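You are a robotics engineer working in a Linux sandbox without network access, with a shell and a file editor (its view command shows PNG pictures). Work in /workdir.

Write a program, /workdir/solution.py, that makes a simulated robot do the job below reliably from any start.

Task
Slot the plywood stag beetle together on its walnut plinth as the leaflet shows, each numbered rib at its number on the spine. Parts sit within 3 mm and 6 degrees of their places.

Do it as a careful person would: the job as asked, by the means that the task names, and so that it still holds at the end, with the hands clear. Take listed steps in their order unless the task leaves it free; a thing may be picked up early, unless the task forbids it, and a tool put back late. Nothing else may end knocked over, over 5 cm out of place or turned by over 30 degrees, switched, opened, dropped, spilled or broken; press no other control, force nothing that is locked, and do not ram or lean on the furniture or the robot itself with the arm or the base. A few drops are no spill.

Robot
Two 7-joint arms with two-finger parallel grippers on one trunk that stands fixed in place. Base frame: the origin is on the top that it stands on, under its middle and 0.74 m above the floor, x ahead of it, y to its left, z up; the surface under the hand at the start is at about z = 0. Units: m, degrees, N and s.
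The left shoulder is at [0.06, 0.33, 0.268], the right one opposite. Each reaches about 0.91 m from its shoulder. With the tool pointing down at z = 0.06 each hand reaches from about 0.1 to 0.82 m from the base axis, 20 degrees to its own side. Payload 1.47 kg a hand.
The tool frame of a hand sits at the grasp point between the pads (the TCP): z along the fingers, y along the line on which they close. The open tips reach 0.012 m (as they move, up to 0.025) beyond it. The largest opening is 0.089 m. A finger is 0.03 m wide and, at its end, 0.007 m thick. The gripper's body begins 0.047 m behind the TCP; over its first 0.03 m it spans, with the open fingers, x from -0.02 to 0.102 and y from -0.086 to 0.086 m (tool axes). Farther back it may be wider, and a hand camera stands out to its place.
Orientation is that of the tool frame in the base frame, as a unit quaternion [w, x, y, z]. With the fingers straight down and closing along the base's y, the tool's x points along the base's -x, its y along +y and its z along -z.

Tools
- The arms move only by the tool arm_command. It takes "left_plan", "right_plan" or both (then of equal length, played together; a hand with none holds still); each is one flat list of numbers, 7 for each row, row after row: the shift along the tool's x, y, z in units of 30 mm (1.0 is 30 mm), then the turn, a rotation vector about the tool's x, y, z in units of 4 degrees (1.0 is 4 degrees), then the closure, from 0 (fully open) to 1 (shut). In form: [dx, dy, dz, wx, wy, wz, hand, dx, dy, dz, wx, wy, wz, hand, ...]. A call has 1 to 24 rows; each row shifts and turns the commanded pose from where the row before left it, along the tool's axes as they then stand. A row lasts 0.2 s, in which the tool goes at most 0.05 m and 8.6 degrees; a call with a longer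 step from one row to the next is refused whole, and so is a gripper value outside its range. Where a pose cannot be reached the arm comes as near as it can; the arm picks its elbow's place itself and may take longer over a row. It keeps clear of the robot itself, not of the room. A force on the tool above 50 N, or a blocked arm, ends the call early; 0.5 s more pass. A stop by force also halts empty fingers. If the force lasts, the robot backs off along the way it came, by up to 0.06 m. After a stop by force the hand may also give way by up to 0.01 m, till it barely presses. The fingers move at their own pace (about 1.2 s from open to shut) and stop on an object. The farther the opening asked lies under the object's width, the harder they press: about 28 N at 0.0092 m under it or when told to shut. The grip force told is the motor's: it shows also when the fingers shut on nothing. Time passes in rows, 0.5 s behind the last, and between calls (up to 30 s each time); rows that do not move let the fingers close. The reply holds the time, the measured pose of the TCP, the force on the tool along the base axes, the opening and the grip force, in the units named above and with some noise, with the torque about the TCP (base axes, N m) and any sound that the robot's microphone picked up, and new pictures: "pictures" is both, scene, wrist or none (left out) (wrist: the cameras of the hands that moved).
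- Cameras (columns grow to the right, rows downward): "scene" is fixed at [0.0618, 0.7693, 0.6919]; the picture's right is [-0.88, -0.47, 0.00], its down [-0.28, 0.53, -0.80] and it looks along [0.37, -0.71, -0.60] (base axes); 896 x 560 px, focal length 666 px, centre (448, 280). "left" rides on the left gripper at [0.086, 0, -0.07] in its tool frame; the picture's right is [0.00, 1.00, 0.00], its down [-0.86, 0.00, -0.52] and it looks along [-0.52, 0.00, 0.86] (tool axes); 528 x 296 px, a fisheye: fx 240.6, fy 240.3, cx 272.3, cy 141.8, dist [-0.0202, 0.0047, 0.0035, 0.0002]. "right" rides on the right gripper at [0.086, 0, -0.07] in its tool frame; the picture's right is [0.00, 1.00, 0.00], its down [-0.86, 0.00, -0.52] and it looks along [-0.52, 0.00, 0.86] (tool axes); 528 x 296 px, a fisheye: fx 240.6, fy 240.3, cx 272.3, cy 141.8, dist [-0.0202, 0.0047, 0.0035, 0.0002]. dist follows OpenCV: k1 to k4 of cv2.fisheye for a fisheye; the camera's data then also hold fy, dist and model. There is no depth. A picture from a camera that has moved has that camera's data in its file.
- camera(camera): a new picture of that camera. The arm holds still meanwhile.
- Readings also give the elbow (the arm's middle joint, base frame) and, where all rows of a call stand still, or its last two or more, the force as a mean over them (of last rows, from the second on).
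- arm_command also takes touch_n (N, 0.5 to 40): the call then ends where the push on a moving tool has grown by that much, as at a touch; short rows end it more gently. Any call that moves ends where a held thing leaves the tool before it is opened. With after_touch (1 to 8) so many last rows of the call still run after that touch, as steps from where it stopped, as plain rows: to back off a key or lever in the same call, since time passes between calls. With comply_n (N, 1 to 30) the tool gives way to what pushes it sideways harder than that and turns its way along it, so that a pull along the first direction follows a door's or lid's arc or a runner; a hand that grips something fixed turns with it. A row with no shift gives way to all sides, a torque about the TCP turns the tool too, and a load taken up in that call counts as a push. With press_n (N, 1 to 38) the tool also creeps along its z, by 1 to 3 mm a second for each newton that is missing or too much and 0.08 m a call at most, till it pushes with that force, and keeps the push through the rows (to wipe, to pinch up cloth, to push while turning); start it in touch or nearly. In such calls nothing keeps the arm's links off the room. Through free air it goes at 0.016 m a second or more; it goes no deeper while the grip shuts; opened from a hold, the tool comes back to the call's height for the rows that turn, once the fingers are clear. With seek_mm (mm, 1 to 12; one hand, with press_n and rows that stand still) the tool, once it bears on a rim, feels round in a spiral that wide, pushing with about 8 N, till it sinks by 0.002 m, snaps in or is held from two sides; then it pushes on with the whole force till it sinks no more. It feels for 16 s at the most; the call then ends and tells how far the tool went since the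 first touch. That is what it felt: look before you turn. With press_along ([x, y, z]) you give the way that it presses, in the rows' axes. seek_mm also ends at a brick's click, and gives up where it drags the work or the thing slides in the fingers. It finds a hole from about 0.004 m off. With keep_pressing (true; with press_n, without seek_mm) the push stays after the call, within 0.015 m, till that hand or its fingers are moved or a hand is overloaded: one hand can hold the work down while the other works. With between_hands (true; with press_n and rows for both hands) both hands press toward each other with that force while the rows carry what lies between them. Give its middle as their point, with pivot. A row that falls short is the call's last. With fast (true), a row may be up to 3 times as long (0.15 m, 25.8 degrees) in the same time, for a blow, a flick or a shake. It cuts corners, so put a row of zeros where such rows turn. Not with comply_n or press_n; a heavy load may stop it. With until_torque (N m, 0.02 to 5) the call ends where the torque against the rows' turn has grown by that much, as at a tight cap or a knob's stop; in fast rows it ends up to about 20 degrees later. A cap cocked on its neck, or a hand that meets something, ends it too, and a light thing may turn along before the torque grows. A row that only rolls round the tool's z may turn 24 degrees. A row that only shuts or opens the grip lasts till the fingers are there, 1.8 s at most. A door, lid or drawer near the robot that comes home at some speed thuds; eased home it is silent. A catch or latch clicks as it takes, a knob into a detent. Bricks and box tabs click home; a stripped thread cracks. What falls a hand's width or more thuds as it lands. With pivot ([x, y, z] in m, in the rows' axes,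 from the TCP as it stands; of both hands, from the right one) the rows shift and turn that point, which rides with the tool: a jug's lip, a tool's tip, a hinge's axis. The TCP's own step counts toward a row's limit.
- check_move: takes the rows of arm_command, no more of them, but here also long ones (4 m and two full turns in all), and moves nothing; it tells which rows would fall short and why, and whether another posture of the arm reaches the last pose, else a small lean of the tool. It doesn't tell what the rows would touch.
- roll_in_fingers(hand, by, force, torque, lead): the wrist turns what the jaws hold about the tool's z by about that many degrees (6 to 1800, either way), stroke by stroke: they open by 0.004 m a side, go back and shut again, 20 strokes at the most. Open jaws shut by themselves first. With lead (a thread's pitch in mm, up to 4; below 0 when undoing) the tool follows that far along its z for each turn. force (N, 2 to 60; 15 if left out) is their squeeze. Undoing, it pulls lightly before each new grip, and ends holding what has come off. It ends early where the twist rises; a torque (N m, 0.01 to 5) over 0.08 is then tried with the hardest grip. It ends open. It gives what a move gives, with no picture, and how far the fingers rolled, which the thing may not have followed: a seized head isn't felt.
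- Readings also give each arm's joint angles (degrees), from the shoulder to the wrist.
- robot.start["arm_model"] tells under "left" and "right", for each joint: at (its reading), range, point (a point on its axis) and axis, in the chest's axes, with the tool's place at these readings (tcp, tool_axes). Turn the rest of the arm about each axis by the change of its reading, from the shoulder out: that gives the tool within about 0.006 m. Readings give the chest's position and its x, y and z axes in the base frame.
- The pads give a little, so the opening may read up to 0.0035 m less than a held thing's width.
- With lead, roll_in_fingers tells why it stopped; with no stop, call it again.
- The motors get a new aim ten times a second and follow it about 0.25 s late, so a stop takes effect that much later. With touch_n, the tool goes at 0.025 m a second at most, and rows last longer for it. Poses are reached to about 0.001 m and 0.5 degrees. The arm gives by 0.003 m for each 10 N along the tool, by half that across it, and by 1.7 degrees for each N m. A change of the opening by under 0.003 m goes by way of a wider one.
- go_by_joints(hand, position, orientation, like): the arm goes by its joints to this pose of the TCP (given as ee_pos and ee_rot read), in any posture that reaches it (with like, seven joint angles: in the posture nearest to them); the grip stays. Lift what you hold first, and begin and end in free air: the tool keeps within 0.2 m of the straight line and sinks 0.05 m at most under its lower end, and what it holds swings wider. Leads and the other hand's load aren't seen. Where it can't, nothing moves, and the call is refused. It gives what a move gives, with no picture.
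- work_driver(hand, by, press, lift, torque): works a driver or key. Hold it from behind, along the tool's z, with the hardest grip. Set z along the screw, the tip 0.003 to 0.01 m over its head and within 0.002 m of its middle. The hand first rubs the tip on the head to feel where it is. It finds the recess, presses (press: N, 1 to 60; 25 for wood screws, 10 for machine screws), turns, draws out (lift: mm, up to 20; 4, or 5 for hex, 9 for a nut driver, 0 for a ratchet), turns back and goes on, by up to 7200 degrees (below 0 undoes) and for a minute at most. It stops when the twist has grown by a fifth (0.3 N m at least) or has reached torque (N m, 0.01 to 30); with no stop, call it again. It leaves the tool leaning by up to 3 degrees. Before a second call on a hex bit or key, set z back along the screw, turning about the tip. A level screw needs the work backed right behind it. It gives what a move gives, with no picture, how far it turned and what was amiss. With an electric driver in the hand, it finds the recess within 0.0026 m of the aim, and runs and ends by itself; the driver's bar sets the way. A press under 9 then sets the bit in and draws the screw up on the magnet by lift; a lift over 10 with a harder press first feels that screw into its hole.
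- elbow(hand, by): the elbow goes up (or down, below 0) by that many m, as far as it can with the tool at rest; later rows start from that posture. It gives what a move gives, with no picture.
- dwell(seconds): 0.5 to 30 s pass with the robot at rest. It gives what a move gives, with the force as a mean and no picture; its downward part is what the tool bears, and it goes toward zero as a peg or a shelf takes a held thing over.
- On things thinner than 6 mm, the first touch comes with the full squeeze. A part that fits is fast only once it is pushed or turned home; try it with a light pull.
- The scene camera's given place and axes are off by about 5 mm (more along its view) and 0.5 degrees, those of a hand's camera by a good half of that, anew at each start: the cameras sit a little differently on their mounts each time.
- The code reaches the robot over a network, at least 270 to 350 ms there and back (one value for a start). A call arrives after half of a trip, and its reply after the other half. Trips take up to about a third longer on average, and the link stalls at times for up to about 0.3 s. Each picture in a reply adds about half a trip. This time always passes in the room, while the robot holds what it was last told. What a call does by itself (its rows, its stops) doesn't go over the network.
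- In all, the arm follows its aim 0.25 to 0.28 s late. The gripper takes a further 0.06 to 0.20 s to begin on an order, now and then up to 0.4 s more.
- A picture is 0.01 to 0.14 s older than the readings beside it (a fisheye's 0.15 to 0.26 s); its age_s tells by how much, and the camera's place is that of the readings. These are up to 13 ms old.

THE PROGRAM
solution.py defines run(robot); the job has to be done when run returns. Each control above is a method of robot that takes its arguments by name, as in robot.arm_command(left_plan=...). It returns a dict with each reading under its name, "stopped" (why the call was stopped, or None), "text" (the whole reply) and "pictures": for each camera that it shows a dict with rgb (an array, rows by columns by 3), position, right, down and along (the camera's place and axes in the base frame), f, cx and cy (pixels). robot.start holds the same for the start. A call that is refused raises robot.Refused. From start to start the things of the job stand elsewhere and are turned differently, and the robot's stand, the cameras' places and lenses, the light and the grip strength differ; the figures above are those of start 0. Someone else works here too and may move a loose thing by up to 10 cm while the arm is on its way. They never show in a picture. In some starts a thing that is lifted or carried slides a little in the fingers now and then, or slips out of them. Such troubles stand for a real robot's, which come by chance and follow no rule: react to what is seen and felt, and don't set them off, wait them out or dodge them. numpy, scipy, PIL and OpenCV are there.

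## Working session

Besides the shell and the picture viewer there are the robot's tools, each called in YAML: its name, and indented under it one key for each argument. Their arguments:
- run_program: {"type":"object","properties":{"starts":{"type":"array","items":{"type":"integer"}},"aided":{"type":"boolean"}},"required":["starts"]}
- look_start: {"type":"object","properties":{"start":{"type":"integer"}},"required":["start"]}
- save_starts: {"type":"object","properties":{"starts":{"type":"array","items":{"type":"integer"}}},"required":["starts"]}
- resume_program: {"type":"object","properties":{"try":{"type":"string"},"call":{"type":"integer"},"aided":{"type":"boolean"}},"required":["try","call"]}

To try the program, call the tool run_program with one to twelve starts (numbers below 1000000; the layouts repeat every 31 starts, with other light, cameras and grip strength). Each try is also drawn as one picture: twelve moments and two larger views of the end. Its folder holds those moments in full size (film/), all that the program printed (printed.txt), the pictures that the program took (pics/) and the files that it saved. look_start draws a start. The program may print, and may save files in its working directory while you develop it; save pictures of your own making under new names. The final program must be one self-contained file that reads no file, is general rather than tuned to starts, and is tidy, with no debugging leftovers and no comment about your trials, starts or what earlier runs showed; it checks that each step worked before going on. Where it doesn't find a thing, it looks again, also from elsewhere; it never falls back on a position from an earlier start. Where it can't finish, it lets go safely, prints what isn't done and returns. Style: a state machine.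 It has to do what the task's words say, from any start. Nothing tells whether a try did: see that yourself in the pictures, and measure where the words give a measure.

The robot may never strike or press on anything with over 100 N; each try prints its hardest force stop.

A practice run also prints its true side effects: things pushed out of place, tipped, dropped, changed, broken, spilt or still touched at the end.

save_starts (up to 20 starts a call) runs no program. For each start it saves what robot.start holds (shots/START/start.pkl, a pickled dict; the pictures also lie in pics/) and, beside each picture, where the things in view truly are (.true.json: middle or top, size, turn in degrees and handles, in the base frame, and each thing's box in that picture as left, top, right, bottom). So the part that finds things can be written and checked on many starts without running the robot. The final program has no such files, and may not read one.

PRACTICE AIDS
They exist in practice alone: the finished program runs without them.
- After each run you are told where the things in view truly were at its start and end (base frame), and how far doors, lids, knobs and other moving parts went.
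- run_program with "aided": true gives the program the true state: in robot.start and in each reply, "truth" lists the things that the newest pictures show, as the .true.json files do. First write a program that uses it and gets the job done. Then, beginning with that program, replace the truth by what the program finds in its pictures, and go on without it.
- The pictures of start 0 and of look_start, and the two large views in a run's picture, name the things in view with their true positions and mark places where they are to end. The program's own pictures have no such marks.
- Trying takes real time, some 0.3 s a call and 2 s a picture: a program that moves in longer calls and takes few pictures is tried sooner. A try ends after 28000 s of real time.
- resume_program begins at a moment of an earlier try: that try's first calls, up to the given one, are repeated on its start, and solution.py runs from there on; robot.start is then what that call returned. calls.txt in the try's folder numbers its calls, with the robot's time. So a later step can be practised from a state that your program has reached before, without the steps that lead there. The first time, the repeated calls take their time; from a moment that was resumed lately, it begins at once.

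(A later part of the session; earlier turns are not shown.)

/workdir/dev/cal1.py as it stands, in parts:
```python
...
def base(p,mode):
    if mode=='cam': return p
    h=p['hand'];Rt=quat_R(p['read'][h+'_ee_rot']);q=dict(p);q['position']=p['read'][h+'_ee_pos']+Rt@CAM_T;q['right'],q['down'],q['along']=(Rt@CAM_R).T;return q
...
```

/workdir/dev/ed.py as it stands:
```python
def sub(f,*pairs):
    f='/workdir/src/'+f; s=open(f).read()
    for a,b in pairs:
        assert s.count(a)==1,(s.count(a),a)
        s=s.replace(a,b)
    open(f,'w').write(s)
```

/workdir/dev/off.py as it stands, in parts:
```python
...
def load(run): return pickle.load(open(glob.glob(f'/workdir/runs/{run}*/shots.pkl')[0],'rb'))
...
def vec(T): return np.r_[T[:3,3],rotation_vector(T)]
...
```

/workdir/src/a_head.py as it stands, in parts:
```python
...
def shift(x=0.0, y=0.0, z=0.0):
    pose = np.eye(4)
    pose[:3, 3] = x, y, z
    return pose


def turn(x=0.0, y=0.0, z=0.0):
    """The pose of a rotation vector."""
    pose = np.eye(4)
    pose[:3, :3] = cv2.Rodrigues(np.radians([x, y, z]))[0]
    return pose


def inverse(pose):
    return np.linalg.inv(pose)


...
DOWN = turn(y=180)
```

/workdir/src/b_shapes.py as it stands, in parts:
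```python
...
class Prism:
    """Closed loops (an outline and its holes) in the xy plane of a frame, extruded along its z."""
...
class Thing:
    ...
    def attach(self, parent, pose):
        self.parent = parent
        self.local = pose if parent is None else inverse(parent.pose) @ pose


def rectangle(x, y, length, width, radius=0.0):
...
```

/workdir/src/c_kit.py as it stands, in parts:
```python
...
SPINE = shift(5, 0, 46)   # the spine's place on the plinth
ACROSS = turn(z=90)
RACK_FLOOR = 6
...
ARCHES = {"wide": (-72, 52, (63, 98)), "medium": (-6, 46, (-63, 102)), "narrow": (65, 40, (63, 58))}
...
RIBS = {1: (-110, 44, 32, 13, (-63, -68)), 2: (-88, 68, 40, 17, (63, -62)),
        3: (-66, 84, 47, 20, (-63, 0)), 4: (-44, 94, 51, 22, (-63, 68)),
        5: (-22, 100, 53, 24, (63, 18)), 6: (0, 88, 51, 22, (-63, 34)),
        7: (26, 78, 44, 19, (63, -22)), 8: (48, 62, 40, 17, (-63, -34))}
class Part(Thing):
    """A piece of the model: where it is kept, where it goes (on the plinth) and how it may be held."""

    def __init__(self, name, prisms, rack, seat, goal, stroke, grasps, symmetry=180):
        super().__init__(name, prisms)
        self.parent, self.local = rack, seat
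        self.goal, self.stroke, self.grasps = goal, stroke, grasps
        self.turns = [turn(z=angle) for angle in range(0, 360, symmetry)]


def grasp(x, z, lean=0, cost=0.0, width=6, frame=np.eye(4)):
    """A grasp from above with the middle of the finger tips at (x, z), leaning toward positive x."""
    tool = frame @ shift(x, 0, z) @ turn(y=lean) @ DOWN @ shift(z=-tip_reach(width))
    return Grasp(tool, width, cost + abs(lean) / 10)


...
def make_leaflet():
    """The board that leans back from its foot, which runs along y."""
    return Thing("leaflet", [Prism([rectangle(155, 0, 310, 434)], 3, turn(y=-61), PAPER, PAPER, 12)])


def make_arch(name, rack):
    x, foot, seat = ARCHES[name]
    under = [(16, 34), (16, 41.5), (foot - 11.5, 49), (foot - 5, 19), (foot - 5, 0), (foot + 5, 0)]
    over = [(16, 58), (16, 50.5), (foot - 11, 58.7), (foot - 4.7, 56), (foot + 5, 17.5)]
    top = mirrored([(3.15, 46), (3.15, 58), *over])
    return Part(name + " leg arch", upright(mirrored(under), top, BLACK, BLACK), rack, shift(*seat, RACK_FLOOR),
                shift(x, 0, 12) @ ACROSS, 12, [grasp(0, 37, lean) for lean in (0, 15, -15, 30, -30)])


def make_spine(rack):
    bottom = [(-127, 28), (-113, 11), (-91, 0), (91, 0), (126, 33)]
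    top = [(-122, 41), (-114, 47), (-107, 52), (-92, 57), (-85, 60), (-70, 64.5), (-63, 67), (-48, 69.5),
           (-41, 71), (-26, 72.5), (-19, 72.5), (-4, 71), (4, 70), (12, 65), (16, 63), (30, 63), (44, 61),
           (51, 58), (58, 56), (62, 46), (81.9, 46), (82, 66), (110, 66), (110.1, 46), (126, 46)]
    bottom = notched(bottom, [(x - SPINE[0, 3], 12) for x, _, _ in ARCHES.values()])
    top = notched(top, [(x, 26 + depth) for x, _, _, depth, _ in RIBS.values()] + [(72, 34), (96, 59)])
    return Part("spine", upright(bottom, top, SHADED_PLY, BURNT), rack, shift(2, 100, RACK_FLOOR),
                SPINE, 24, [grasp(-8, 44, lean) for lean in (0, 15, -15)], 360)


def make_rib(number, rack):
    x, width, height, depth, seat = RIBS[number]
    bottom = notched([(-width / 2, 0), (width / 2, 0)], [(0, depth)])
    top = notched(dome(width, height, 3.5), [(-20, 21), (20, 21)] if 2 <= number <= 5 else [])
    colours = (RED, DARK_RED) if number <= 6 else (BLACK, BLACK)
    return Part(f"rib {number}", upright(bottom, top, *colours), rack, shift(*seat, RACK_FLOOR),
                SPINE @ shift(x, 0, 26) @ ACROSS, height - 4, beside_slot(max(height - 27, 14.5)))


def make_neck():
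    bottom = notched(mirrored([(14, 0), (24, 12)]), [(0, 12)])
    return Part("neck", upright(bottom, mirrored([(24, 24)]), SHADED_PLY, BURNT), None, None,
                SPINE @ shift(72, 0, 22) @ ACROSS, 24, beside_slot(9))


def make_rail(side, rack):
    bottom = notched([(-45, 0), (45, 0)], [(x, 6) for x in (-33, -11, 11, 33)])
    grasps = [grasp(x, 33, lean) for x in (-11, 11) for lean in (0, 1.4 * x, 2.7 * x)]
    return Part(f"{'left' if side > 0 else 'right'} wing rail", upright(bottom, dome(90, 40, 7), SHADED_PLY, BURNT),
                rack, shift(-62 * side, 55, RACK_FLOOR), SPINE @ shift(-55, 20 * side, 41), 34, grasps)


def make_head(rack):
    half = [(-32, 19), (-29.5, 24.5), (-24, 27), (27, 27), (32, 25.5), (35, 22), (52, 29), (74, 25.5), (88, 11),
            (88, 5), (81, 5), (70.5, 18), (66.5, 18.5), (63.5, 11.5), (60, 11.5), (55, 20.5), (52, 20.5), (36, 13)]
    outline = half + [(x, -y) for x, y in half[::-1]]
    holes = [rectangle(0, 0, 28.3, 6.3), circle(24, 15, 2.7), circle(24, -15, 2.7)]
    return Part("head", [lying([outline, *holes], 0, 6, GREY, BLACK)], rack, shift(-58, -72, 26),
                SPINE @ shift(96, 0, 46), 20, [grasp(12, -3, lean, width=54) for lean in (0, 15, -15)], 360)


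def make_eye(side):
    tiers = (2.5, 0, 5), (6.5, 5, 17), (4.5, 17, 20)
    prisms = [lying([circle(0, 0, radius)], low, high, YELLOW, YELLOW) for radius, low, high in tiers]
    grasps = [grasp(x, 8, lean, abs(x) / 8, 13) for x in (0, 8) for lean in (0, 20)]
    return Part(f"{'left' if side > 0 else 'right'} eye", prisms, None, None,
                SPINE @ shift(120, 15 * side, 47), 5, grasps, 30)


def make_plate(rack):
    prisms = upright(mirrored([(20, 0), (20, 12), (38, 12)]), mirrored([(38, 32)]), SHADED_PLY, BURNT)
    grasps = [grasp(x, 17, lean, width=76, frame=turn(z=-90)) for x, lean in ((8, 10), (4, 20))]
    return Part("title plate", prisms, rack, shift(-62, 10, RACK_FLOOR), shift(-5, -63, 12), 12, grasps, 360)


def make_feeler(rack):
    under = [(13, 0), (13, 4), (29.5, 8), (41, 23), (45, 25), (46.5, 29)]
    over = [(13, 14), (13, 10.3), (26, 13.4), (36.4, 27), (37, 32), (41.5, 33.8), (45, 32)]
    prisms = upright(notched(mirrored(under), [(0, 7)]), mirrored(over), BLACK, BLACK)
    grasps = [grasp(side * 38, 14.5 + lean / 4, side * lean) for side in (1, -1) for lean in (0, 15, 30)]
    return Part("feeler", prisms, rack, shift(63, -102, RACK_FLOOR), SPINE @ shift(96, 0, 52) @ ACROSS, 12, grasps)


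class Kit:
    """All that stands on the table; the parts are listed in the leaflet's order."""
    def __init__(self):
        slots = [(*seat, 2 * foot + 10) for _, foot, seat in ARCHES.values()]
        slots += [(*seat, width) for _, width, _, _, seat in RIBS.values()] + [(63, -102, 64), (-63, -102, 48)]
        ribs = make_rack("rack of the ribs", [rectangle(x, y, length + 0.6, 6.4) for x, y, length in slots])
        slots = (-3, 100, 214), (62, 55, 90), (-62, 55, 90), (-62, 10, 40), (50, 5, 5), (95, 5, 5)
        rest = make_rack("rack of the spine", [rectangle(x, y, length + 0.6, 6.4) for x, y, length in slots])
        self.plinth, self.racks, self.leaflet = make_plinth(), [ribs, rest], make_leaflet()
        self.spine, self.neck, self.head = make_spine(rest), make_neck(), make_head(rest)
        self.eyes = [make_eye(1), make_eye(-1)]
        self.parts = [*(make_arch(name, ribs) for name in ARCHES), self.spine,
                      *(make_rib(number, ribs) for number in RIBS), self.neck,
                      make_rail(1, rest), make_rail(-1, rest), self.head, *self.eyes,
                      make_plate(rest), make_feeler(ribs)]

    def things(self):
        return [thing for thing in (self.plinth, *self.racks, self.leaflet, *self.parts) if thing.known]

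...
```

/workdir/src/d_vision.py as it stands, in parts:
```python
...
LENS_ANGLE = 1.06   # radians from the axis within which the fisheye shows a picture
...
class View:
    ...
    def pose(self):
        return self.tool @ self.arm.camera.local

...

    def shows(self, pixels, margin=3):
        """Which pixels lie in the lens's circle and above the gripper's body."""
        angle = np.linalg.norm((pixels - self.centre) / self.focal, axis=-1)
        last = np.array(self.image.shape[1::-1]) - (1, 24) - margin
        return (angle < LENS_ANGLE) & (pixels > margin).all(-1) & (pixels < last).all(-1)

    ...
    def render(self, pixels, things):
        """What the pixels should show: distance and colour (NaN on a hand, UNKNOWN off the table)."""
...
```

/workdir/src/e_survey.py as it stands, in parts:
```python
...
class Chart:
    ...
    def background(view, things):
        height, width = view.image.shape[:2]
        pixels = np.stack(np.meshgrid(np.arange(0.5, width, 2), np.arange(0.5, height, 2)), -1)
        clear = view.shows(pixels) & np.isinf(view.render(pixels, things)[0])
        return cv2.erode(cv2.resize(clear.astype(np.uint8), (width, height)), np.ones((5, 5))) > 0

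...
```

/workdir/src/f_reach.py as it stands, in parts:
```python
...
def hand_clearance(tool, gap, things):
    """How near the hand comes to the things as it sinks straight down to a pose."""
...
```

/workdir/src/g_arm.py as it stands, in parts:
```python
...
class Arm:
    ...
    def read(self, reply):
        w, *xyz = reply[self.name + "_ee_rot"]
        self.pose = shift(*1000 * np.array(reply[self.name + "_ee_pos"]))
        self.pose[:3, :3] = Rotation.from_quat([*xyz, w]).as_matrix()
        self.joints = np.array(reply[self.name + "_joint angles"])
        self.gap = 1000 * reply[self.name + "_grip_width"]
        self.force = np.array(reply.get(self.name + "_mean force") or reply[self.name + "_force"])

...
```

View /workdir/pics/sv.png

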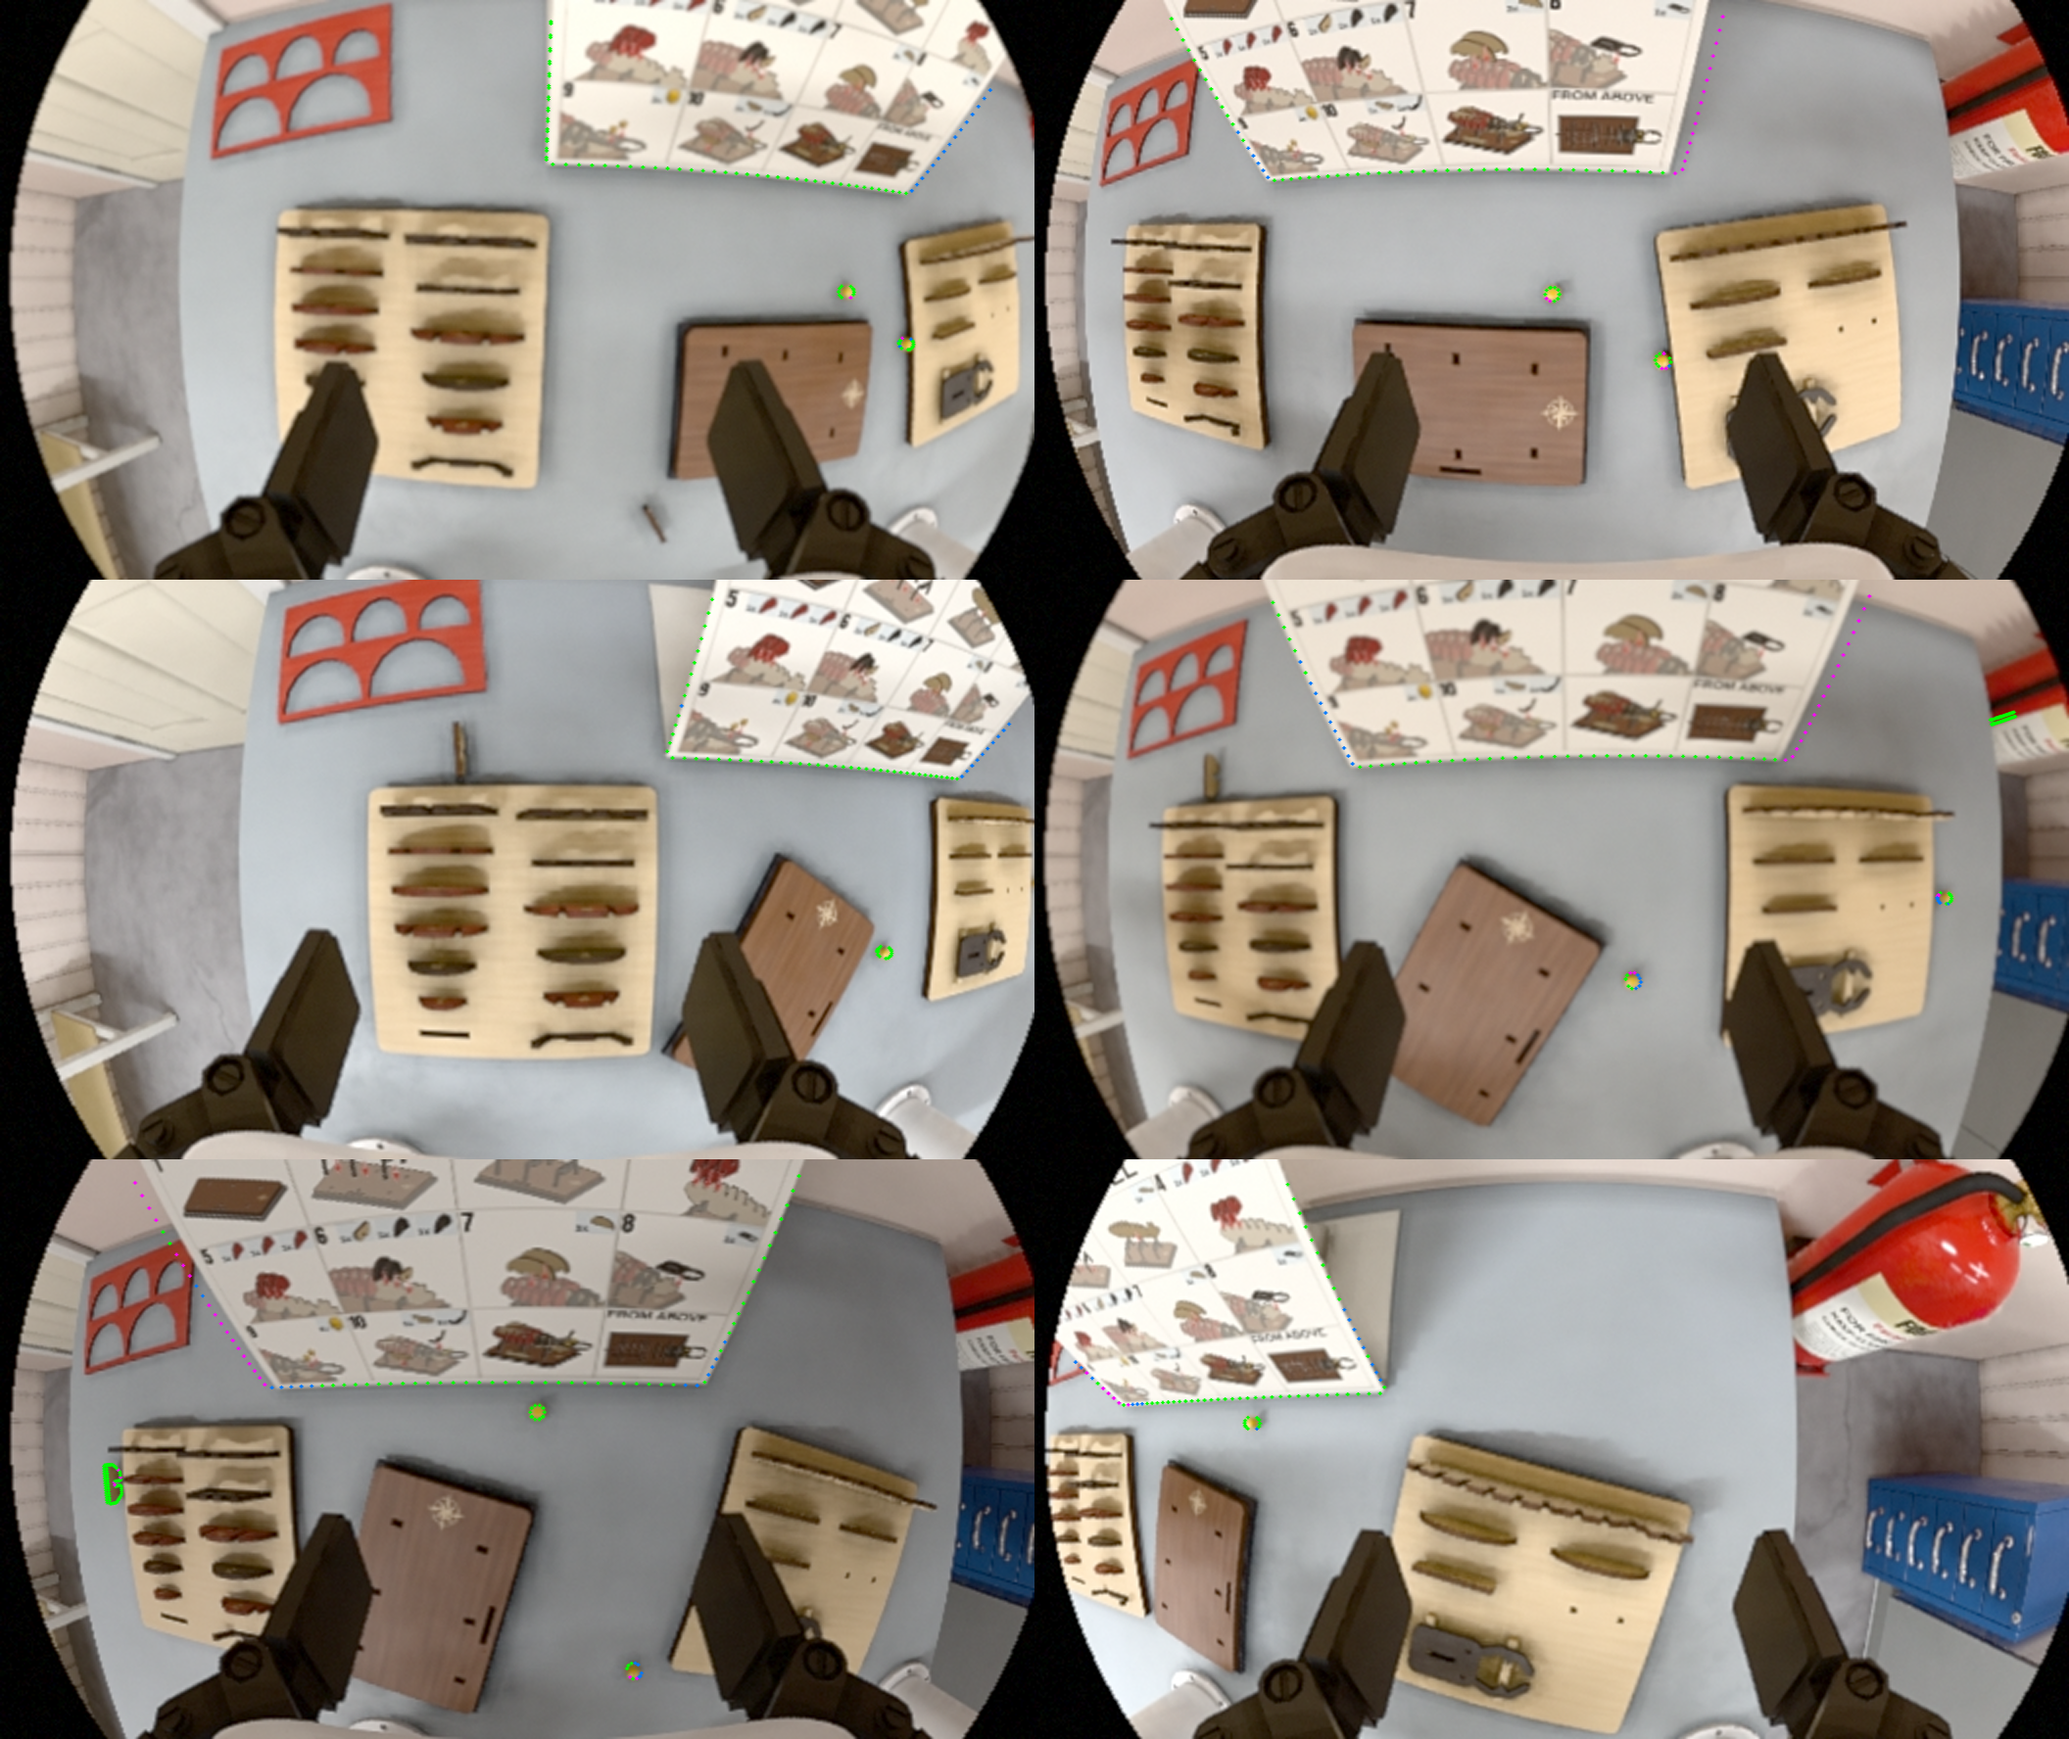

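```bash
cd /workdir && python - <<'EOF'
import sys; sys.path.insert(0,'dev')
from ed import sub
sub('c_kit.py',
('''Prism([rectangle(155, 0, 310, 434)], 3,''','''Prism([rectangle(152, 0, 304, 424)], 3,'''),
('''    """A piece of the model: where it is kept, where it goes (on the plinth) and how it may be held."""

    def __init__(self, name, prisms, rack, seat, goal, stroke, grasps, symmetry=180):
        super().__init__(name, prisms)
        self.parent, self.local = rack, seat
        self.goal, self.stroke, self.grasps = goal, stroke, grasps
        self.turns = [turn(z=angle) for angle in range(0, 360, symmetry)]
''','''    """A piece of the model: its seat in a rack, its place on a base, how far it slides in, how it may be held."""

    def __init__(self, name, prisms, rack, seat, base, place, stroke, grasps, symmetry=180):
        super().__init__(name, prisms)
        self.parent, self.local = rack, seat
        self.base, self.place, self.stroke, self.grasps = base, place, stroke, grasps
        self.turns = [turn(z=angle) for angle in range(0, 360, symmetry)]

    @property
    def goal(self):
        return self.base.pose @ self.place
'''),
('def make_arch(name, rack):','def make_arch(name, rack, plinth):'),
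('''                shift(x, 0, 12) @ ACROSS, 12,''','''                plinth, shift(x, 0, 12) @ ACROSS, 12,'''),
('def make_spine(rack):','def make_spine(rack, plinth):'),
('''                SPINE, 24, [grasp(-8''','''                plinth, SPINE, 24, [grasp(-8'''),
('def make_rib(number, rack):','def make_rib(number, rack, spine):'),
('SPINE @ shift(x, 0, 26) @ ACROSS','spine, shift(x, 0, 26) @ ACROSS'),
('def make_neck():','def make_neck(spine):'),
('SPINE @ shift(72, 0, 22) @ ACROSS','spine, shift(72, 0, 22) @ ACROSS'),
('def make_rail(side, rack):','def make_rail(side, rack, spine):'),
('SPINE @ shift(-55, 20 * side, 41)','spine, shift(-55, 20 * side, 41)'),
('def make_head(rack):','def make_head(rack, spine):'),
('SPINE @ shift(96, 0, 46), 20','spine, shift(96, 0, 46), 20'),
('def make_eye(side):','def make_eye(side, head):'),
('SPINE @ shift(120, 15 * side, 47)','head, shift(24, 15 * side, 1)'),
('def make_plate(rack):','def make_plate(rack, plinth):'),
('shift(-62, 10, RACK_FLOOR), shift(-5, -63, 12)','shift(-62, 10, RACK_FLOOR), plinth, shift(-5, -63, 12)'),
('def make_feeler(rack):','def make_feeler(rack, spine):'),
('SPINE @ shift(96, 0, 52) @ ACROSS','spine, shift(96, 0, 52) @ ACROSS'),
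('''        self.spine, self.neck, self.head = make_spine(rest), make_neck(), make_head(rest)
        self.eyes = [make_eye(1), make_eye(-1)]
        self.parts = [*(make_arch(name, ribs) for name in ARCHES), self.spine,
                      *(make_rib(number, ribs) for number in RIBS), self.neck,
                      make_rail(1, rest), make_rail(-1, rest), self.head, *self.eyes,
                      make_plate(rest), make_feeler(ribs)]
''','''        self.spine = spine = make_spine(rest, self.plinth)
        self.neck, self.head = make_neck(spine), make_head(rest, spine)
        self.eyes = [make_eye(1, self.head), make_eye(-1, self.head)]
        self.parts = [*(make_arch(name, ribs, self.plinth) for name in ARCHES), spine,
                      *(make_rib(number, ribs, spine) for number in RIBS), self.neck,
                      make_rail(1, rest, spine), make_rail(-1, rest, spine), self.head, *self.eyes,
                      make_plate(rest, self.plinth), make_feeler(ribs, spine)]
'''))
sub('e_survey.py',('''        clear = view.shows(pixels) & np.isinf(view.render(pixels, things)[0])''','''        clear = view.shows(pixels, 3, 1.0) & np.isinf(view.render(pixels, things)[0])'''))
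sub('d_vision.py',('''    def shows(self, pixels, margin=3):''','''    def shows(self, pixels, margin=3, widest=LENS_ANGLE):'''),('(angle < LENS_ANGLE)','(angle < widest)'))
EOF
cat > dev/t9.py <<'EOF'
exec(open('/workdir/dev/off.py').read())
lay=pickle.load(open('dev/lay012.pkl','rb'))[0]
kit=Kit()
for t in (kit.plinth,*kit.racks,kit.leaflet,kit.neck,*kit.eyes): t.local=lay[t.name]
for p in kit.parts:
    oth=[t for t in kit.things() if t is not p]; t0=time.time()
    print(p.name)
    for g in p.grasps:
        print('   ',vec(inverse(DOWN)@g.tool)[[0,2,4]].round(),'pick',[round(max(hand_clearance(p.pose@s@g.tool,min(g.width+e,88),oth) for s in p.turns),1).item() for e in (0,6,12)],
          'place',[round(max(hand_clearance(p.goal@s@g.tool,min(g.width+e,88),oth) for s in p.turns),1).item() for e in (0,6,12)])
    p.attach(p.base,p.goal)
print(time.time()-t0)
EOF
python dev/t9.py
```

```text
wide leg arch
    [ -0. -62.   0.] pick [10.0, 10.0, 10.0] place [10.0, 10.0, 10.0]
    [ -6. -61.  15.] pick [10.0, 10.0, 10.0] place [10.0, 10.0, 10.0]
    [  6. -61. -15.] pick [10.0, 10.0, 10.0] place [10.0, 10.0, 10.0]
    [-12. -58.  30.] pick [10.0, 9.8, 7.1] place [10.0, 10.0, 10.0]
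    [ 12. -58. -30.] pick [10.0, 9.8, 7.1] place [10.0, 10.0, 10.0]
medium leg arch
    [ -0. -62.   0.] pick [10.0, 10.0, 10.0] place [10.0, 10.0, 10.0]
    [ -6. -61.  15.] pick [10.0, 10.0, 10.0] place [10.0, 10.0, 10.0]
    [  6. -61. -15.] pick [10.0, 10.0, 10.0] place [10.0, 10.0, 10.0]
    [-12. -58.  30.] pick [10.0, 10.0, 10.0] place [10.0, 10.0, 10.0]
    [ 12. -58. -30.] pick [10.0, 10.0, 10.0] place [10.0, 10.0, 10.0]
narrow leg arch
    [ -0. -62.   0.] pick [10.0, 10.0, 10.0] place [10.0, 10.0, 10.0]
    [ -6. -61.  15.] pick [10.0, 10.0, 10.0] place [10.0, 10.0, 10.0]
    [  6. -61. -15.] pick [10.0, 10.0, 10.0] place [10.0, 10.0, 10.0]
    [-12. -58.  30.] pick [10.0, 10.0, 10.0] place [10.0, 10.0, 10.0]
    [ 12. -58. -30.] pick [10.0, 10.0, 10.0] place [10.0, 10.0, 10.0]
spine
    [  8. -69.   0.] pick [10.0, 10.0, 10.0] place [10.0, 10.0, 10.0]
    [  2. -68.  15.] pick [10.0, 10.0, 10.0] place [10.0, 10.0, 10.0]
    [ 14. -68. -15.] pick [10.0, 10.0, 10.0] place [10.0, 10.0, 10.0]
rib 1
    [-21. -39.   0.] pick [4.5, 4.3, 4.2] place [2.0, 2.0, 2.0]
    [-26. -41.  15.] pick [3.4, 3.1, 3.0] place [1.6, 2.1, 1.8]
    [-31. -42.  30.] pick [2.5, 2.3, 2.2] place [2.2, 2.0, 2.0]
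    [ 21. -39.   0.] pick [4.5, 4.3, 4.2] place [2.0, 2.0, 2.0]
    [ 26. -41. -15.] pick [3.4, 3.1, 3.0] place [1.6, 2.1, 1.8]
    [ 31. -42. -30.] pick [2.5, 2.3, 2.2] place [2.2, 2.0, 2.0]
rib 2
    [-21. -39.   0.] pick [4.5, 4.3, 4.2] place [2.0, 2.0, -1.0]
    [-26. -41.  15.] pick [3.4, 3.1, 3.0] place [1.6, 1.8, -1.0]
    [-31. -42.  30.] pick [2.5, 2.3, 2.2] place [2.4, 2.0, 2.0]
    [ 21. -39.   0.] pick [4.5, 4.3, 4.2] place [2.0, 2.0, -1.0]
    [ 26. -41. -15.] pick [3.4, 3.1, 3.0] place [1.6, 1.8, -1.0]
    [ 31. -42. -30.] pick [2.5, 2.3, 2.2] place [2.4, 2.0, 2.0]
rib 3
    [-21. -45.   0.] pick [9.3, 7.5, 6.8] place [2.0, 2.0, -1.0]
    [-26. -47.  15.] pick [8.9, 8.6, 8.5] place [1.5, 1.5, -1.0]
    [-31. -47.  30.] pick [8.0, 7.8, 7.7] place [2.1, 2.0, -0.2]
    [ 21. -45.   0.] pick [9.3, 7.5, 6.8] place [2.0, 2.0, -1.0]
    [ 26. -47. -15.] pick [8.9, 8.6, 8.5] place [1.5, 1.5, -1.0]
    [ 31. -47. -30.] pick [8.0, 7.8, 7.7] place [2.1, 2.0, -0.2]
rib 4
    [-21. -49.   0.] pick [10.0, 10.0, 10.0] place [2.0, 2.0, -1.0]
    [-26. -51.  15.] pick [10.0, 10.0, 10.0] place [1.6, 1.8, -1.0]
    [-31. -51.  30.] pick [10.0, 10.0, 10.0] place [2.2, 2.0, -1.0]
    [ 21. -49.   0.] pick [10.0, 10.0, 10.0] place [2.0, 2.0, -1.0]
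    [ 26. -51. -15.] pick [10.0, 10.0, 10.0] place [1.6, 1.8, -1.0]
    [ 31. -51. -30.] pick [10.0, 10.0, 10.0] place [2.2, 2.0, -1.0]
rib 5
    [-21. -51.   0.] pick [10.0, 10.0, 10.0] place [2.0, 2.0, -1.0]
    [-26. -53.  15.] pick [10.0, 10.0, 10.0] place [1.7, 2.0, -1.0]
    [-31. -53.  30.] pick [10.0, 10.0, 10.0] place [2.2, 2.0, -1.0]
    [ 21. -51.   0.] pick [10.0, 10.0, 10.0] place [2.0, 2.0, -1.0]
    [ 26. -53. -15.] pick [10.0, 10.0, 10.0] place [1.7, 2.0, -1.0]
    [ 31. -53. -30.] pick [10.0, 10.0, 10.0] place [2.2, 2.0, -1.0]
rib 6
    [-21. -49.   0.] pick [10.0, 10.0, 10.0] place [2.0, 2.0, -1.0]
    [-26. -51.  15.] pick [10.0, 10.0, 10.0] place [1.6, 1.6, -1.0]
    [-31. -51.  30.] pick [10.0, 10.0, 10.0] place [2.2, 2.0, -1.0]
    [ 21. -49.   0.] pick [10.0, 10.0, 10.0] place [2.0, 2.0, -1.0]
    [ 26. -51. -15.] pick [10.0, 10.0, 10.0] place [1.6, 1.6, -1.0]
    [ 31. -51. -30.] pick [10.0, 10.0, 10.0] place [2.2, 2.0, -1.0]
rib 7
    [-21. -42.   0.] pick [7.0, 6.8, 6.7] place [2.0, 2.0, 2.0]
    [-26. -44.  15.] pick [5.9, 5.6, 5.5] place [1.7, 2.0, 1.9]
    [-31. -44.  30.] pick [5.0, 4.8, 4.7] place [2.6, 3.2, 2.2]
    [ 21. -42.   0.] pick [7.0, 6.8, 6.7] place [2.0, 2.0, 2.0]
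    [ 26. -44. -15.] pick [5.9, 5.6, 5.5] place [1.7, 2.0, 1.9]
    [ 31. -44. -30.] pick [5.0, 4.8, 4.7] place [2.6, 3.2, 2.2]
rib 8
    [-21. -39.   0.] pick [4.5, 4.3, 4.2] place [2.0, 2.0, -1.0]
    [-26. -41.  15.] pick [3.4, 3.1, 3.0] place [1.6, 1.6, -1.0]
    [-31. -42.  30.] pick [2.5, 2.3, 2.2] place [2.2, 2.0, -1.0]
    [ 21. -39.   0.] pick [4.5, 4.3, 4.2] place [2.0, 2.0, -1.0]
    [ 26. -41. -15.] pick [3.4, 3.1, 3.0] place [1.6, 1.6, -1.0]
    [ 31. -42. -30.] pick [2.5, 2.3, 2.2] place [2.2, 2.0, -1.0]
neck
    [-21. -34.   0.] pick [9.0, 8.8, 8.7] place [2.0, 2.0, 1.0]
    [-26. -36.  15.] pick [7.9, 7.6, 7.5] place [1.6, 1.6, 1.0]
    [-31. -36.  30.] pick [7.0, 6.8, 6.7] place [2.2, 2.1, 1.0]
    [ 21. -34.   0.] pick [9.0, 8.8, 8.7] place [2.0, 2.0, 1.0]
    [ 26. -36. -15.] pick [7.9, 7.6, 7.5] place [1.6, 1.6, 1.0]
    [ 31. -36. -30.] pick [7.0, 6.8, 6.7] place [2.2, 2.1, 1.0]
left wing rail
    [ 11. -58.   0.] pick [10.0, 10.0, 10.0] place [2.7, 1.7, 1.1]
    [ 18. -57. -15.] pick [10.0, 10.0, 10.0] place [1.8, 0.8, 0.2]
    [ 23. -54. -30.] pick [10.0, 10.0, 10.0] place [0.9, -0.1, -0.6]
    [-11. -58.   0.] pick [10.0, 10.0, 10.0] place [2.7, 1.7, 1.1]
    [-18. -57.  15.] pick [10.0, 10.0, 10.0] place [1.8, 0.8, 0.2]
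    [-23. -54.  30.] pick [10.0, 10.0, 10.0] place [0.9, -0.1, -0.6]
right wing rail
    [ 11. -58.   0.] pick [10.0, 10.0, 10.0] place [2.7, 1.7, 1.1]
    [ 18. -57. -15.] pick [10.0, 10.0, 10.0] place [1.8, 0.8, 0.2]
    [ 23. -54. -30.] pick [10.0, 10.0, 10.0] place [0.9, -0.1, -0.6]
    [-11. -58.   0.] pick [10.0, 10.0, 10.0] place [2.7, 1.7, 1.1]
    [-18. -57.  15.] pick [10.0, 10.0, 10.0] place [1.8, 0.8, 0.2]
    [-23. -54.  30.] pick [10.0, 10.0, 10.0] place [0.9, -0.1, -0.6]
head
    [-12. -19.   0.] pick [7.0, 8.1, 9.5] place [10.0, 10.0, 10.0]
    [-18. -18.  15.] pick [2.9, 4.0, 5.3] place [10.0, 10.0, 10.0]
    [ -6. -18. -15.] pick [2.9, 4.0, 5.3] place [10.0, 10.0, 10.0]
left eye
    [ -0. -33.   0.] pick [8.0, 7.9, 8.1] place [1.5, 2.9, 3.1]
    [ -9. -31.  20.] pick [2.5, 2.5, 2.6] place [-0.7, 0.3, 0.9]
    [ -8. -33.   0.] pick [8.0, 7.9, 6.9] place [3.0, 2.9, 3.1]
    [-17. -31.  20.] pick [2.5, 2.5, 2.6] place [1.5, 1.4, 3.3]
right eye
    [ -0. -33.   0.] pick [-7.1, -7.9, -7.9] place [1.5, 2.9, 3.1]
    [ -9. -31.  20.] pick [-3.7, -5.3, -6.8] place [-0.7, 0.3, 0.3]
    [ -8. -33.   0.] pick [-6.8, -7.9, -7.9] place [3.0, 2.9, 3.1]
    [-17. -31.  20.] pick [-2.6, -3.6, -4.4] place [1.5, 1.4, 3.3]
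title plate
    [ -0. -33.   8.] pick [-7.1, -7.1, -7.1] place [4.6, 5.8, 5.8]
    [ -0. -33.  16.] pick [-10.9, -10.9, -10.9] place [2.6, 4.6, 7.0]
feeler
    [-38. -39.   0.] pick [4.5, 4.3, 4.2] place [9.9, 7.6, 5.3]
    [-44. -42.  15.] pick [4.1, 3.9, 3.8] place [10.0, 10.0, 9.8]
    [-50. -43.  30.] pick [4.0, 3.8, 3.7] place [10.0, 10.0, 10.0]
    [ 38. -39.   0.] pick [4.5, 4.3, 4.2] place [9.9, 7.6, 5.3]
    [ 44. -42. -15.] pick [4.1, 3.9, 3.8] place [10.0, 10.0, 9.8]
    [ 50. -43. -30.] pick [4.0, 3.8, 3.7] place [10.0, 10.0, 10.0]
0.09524369239807129
```

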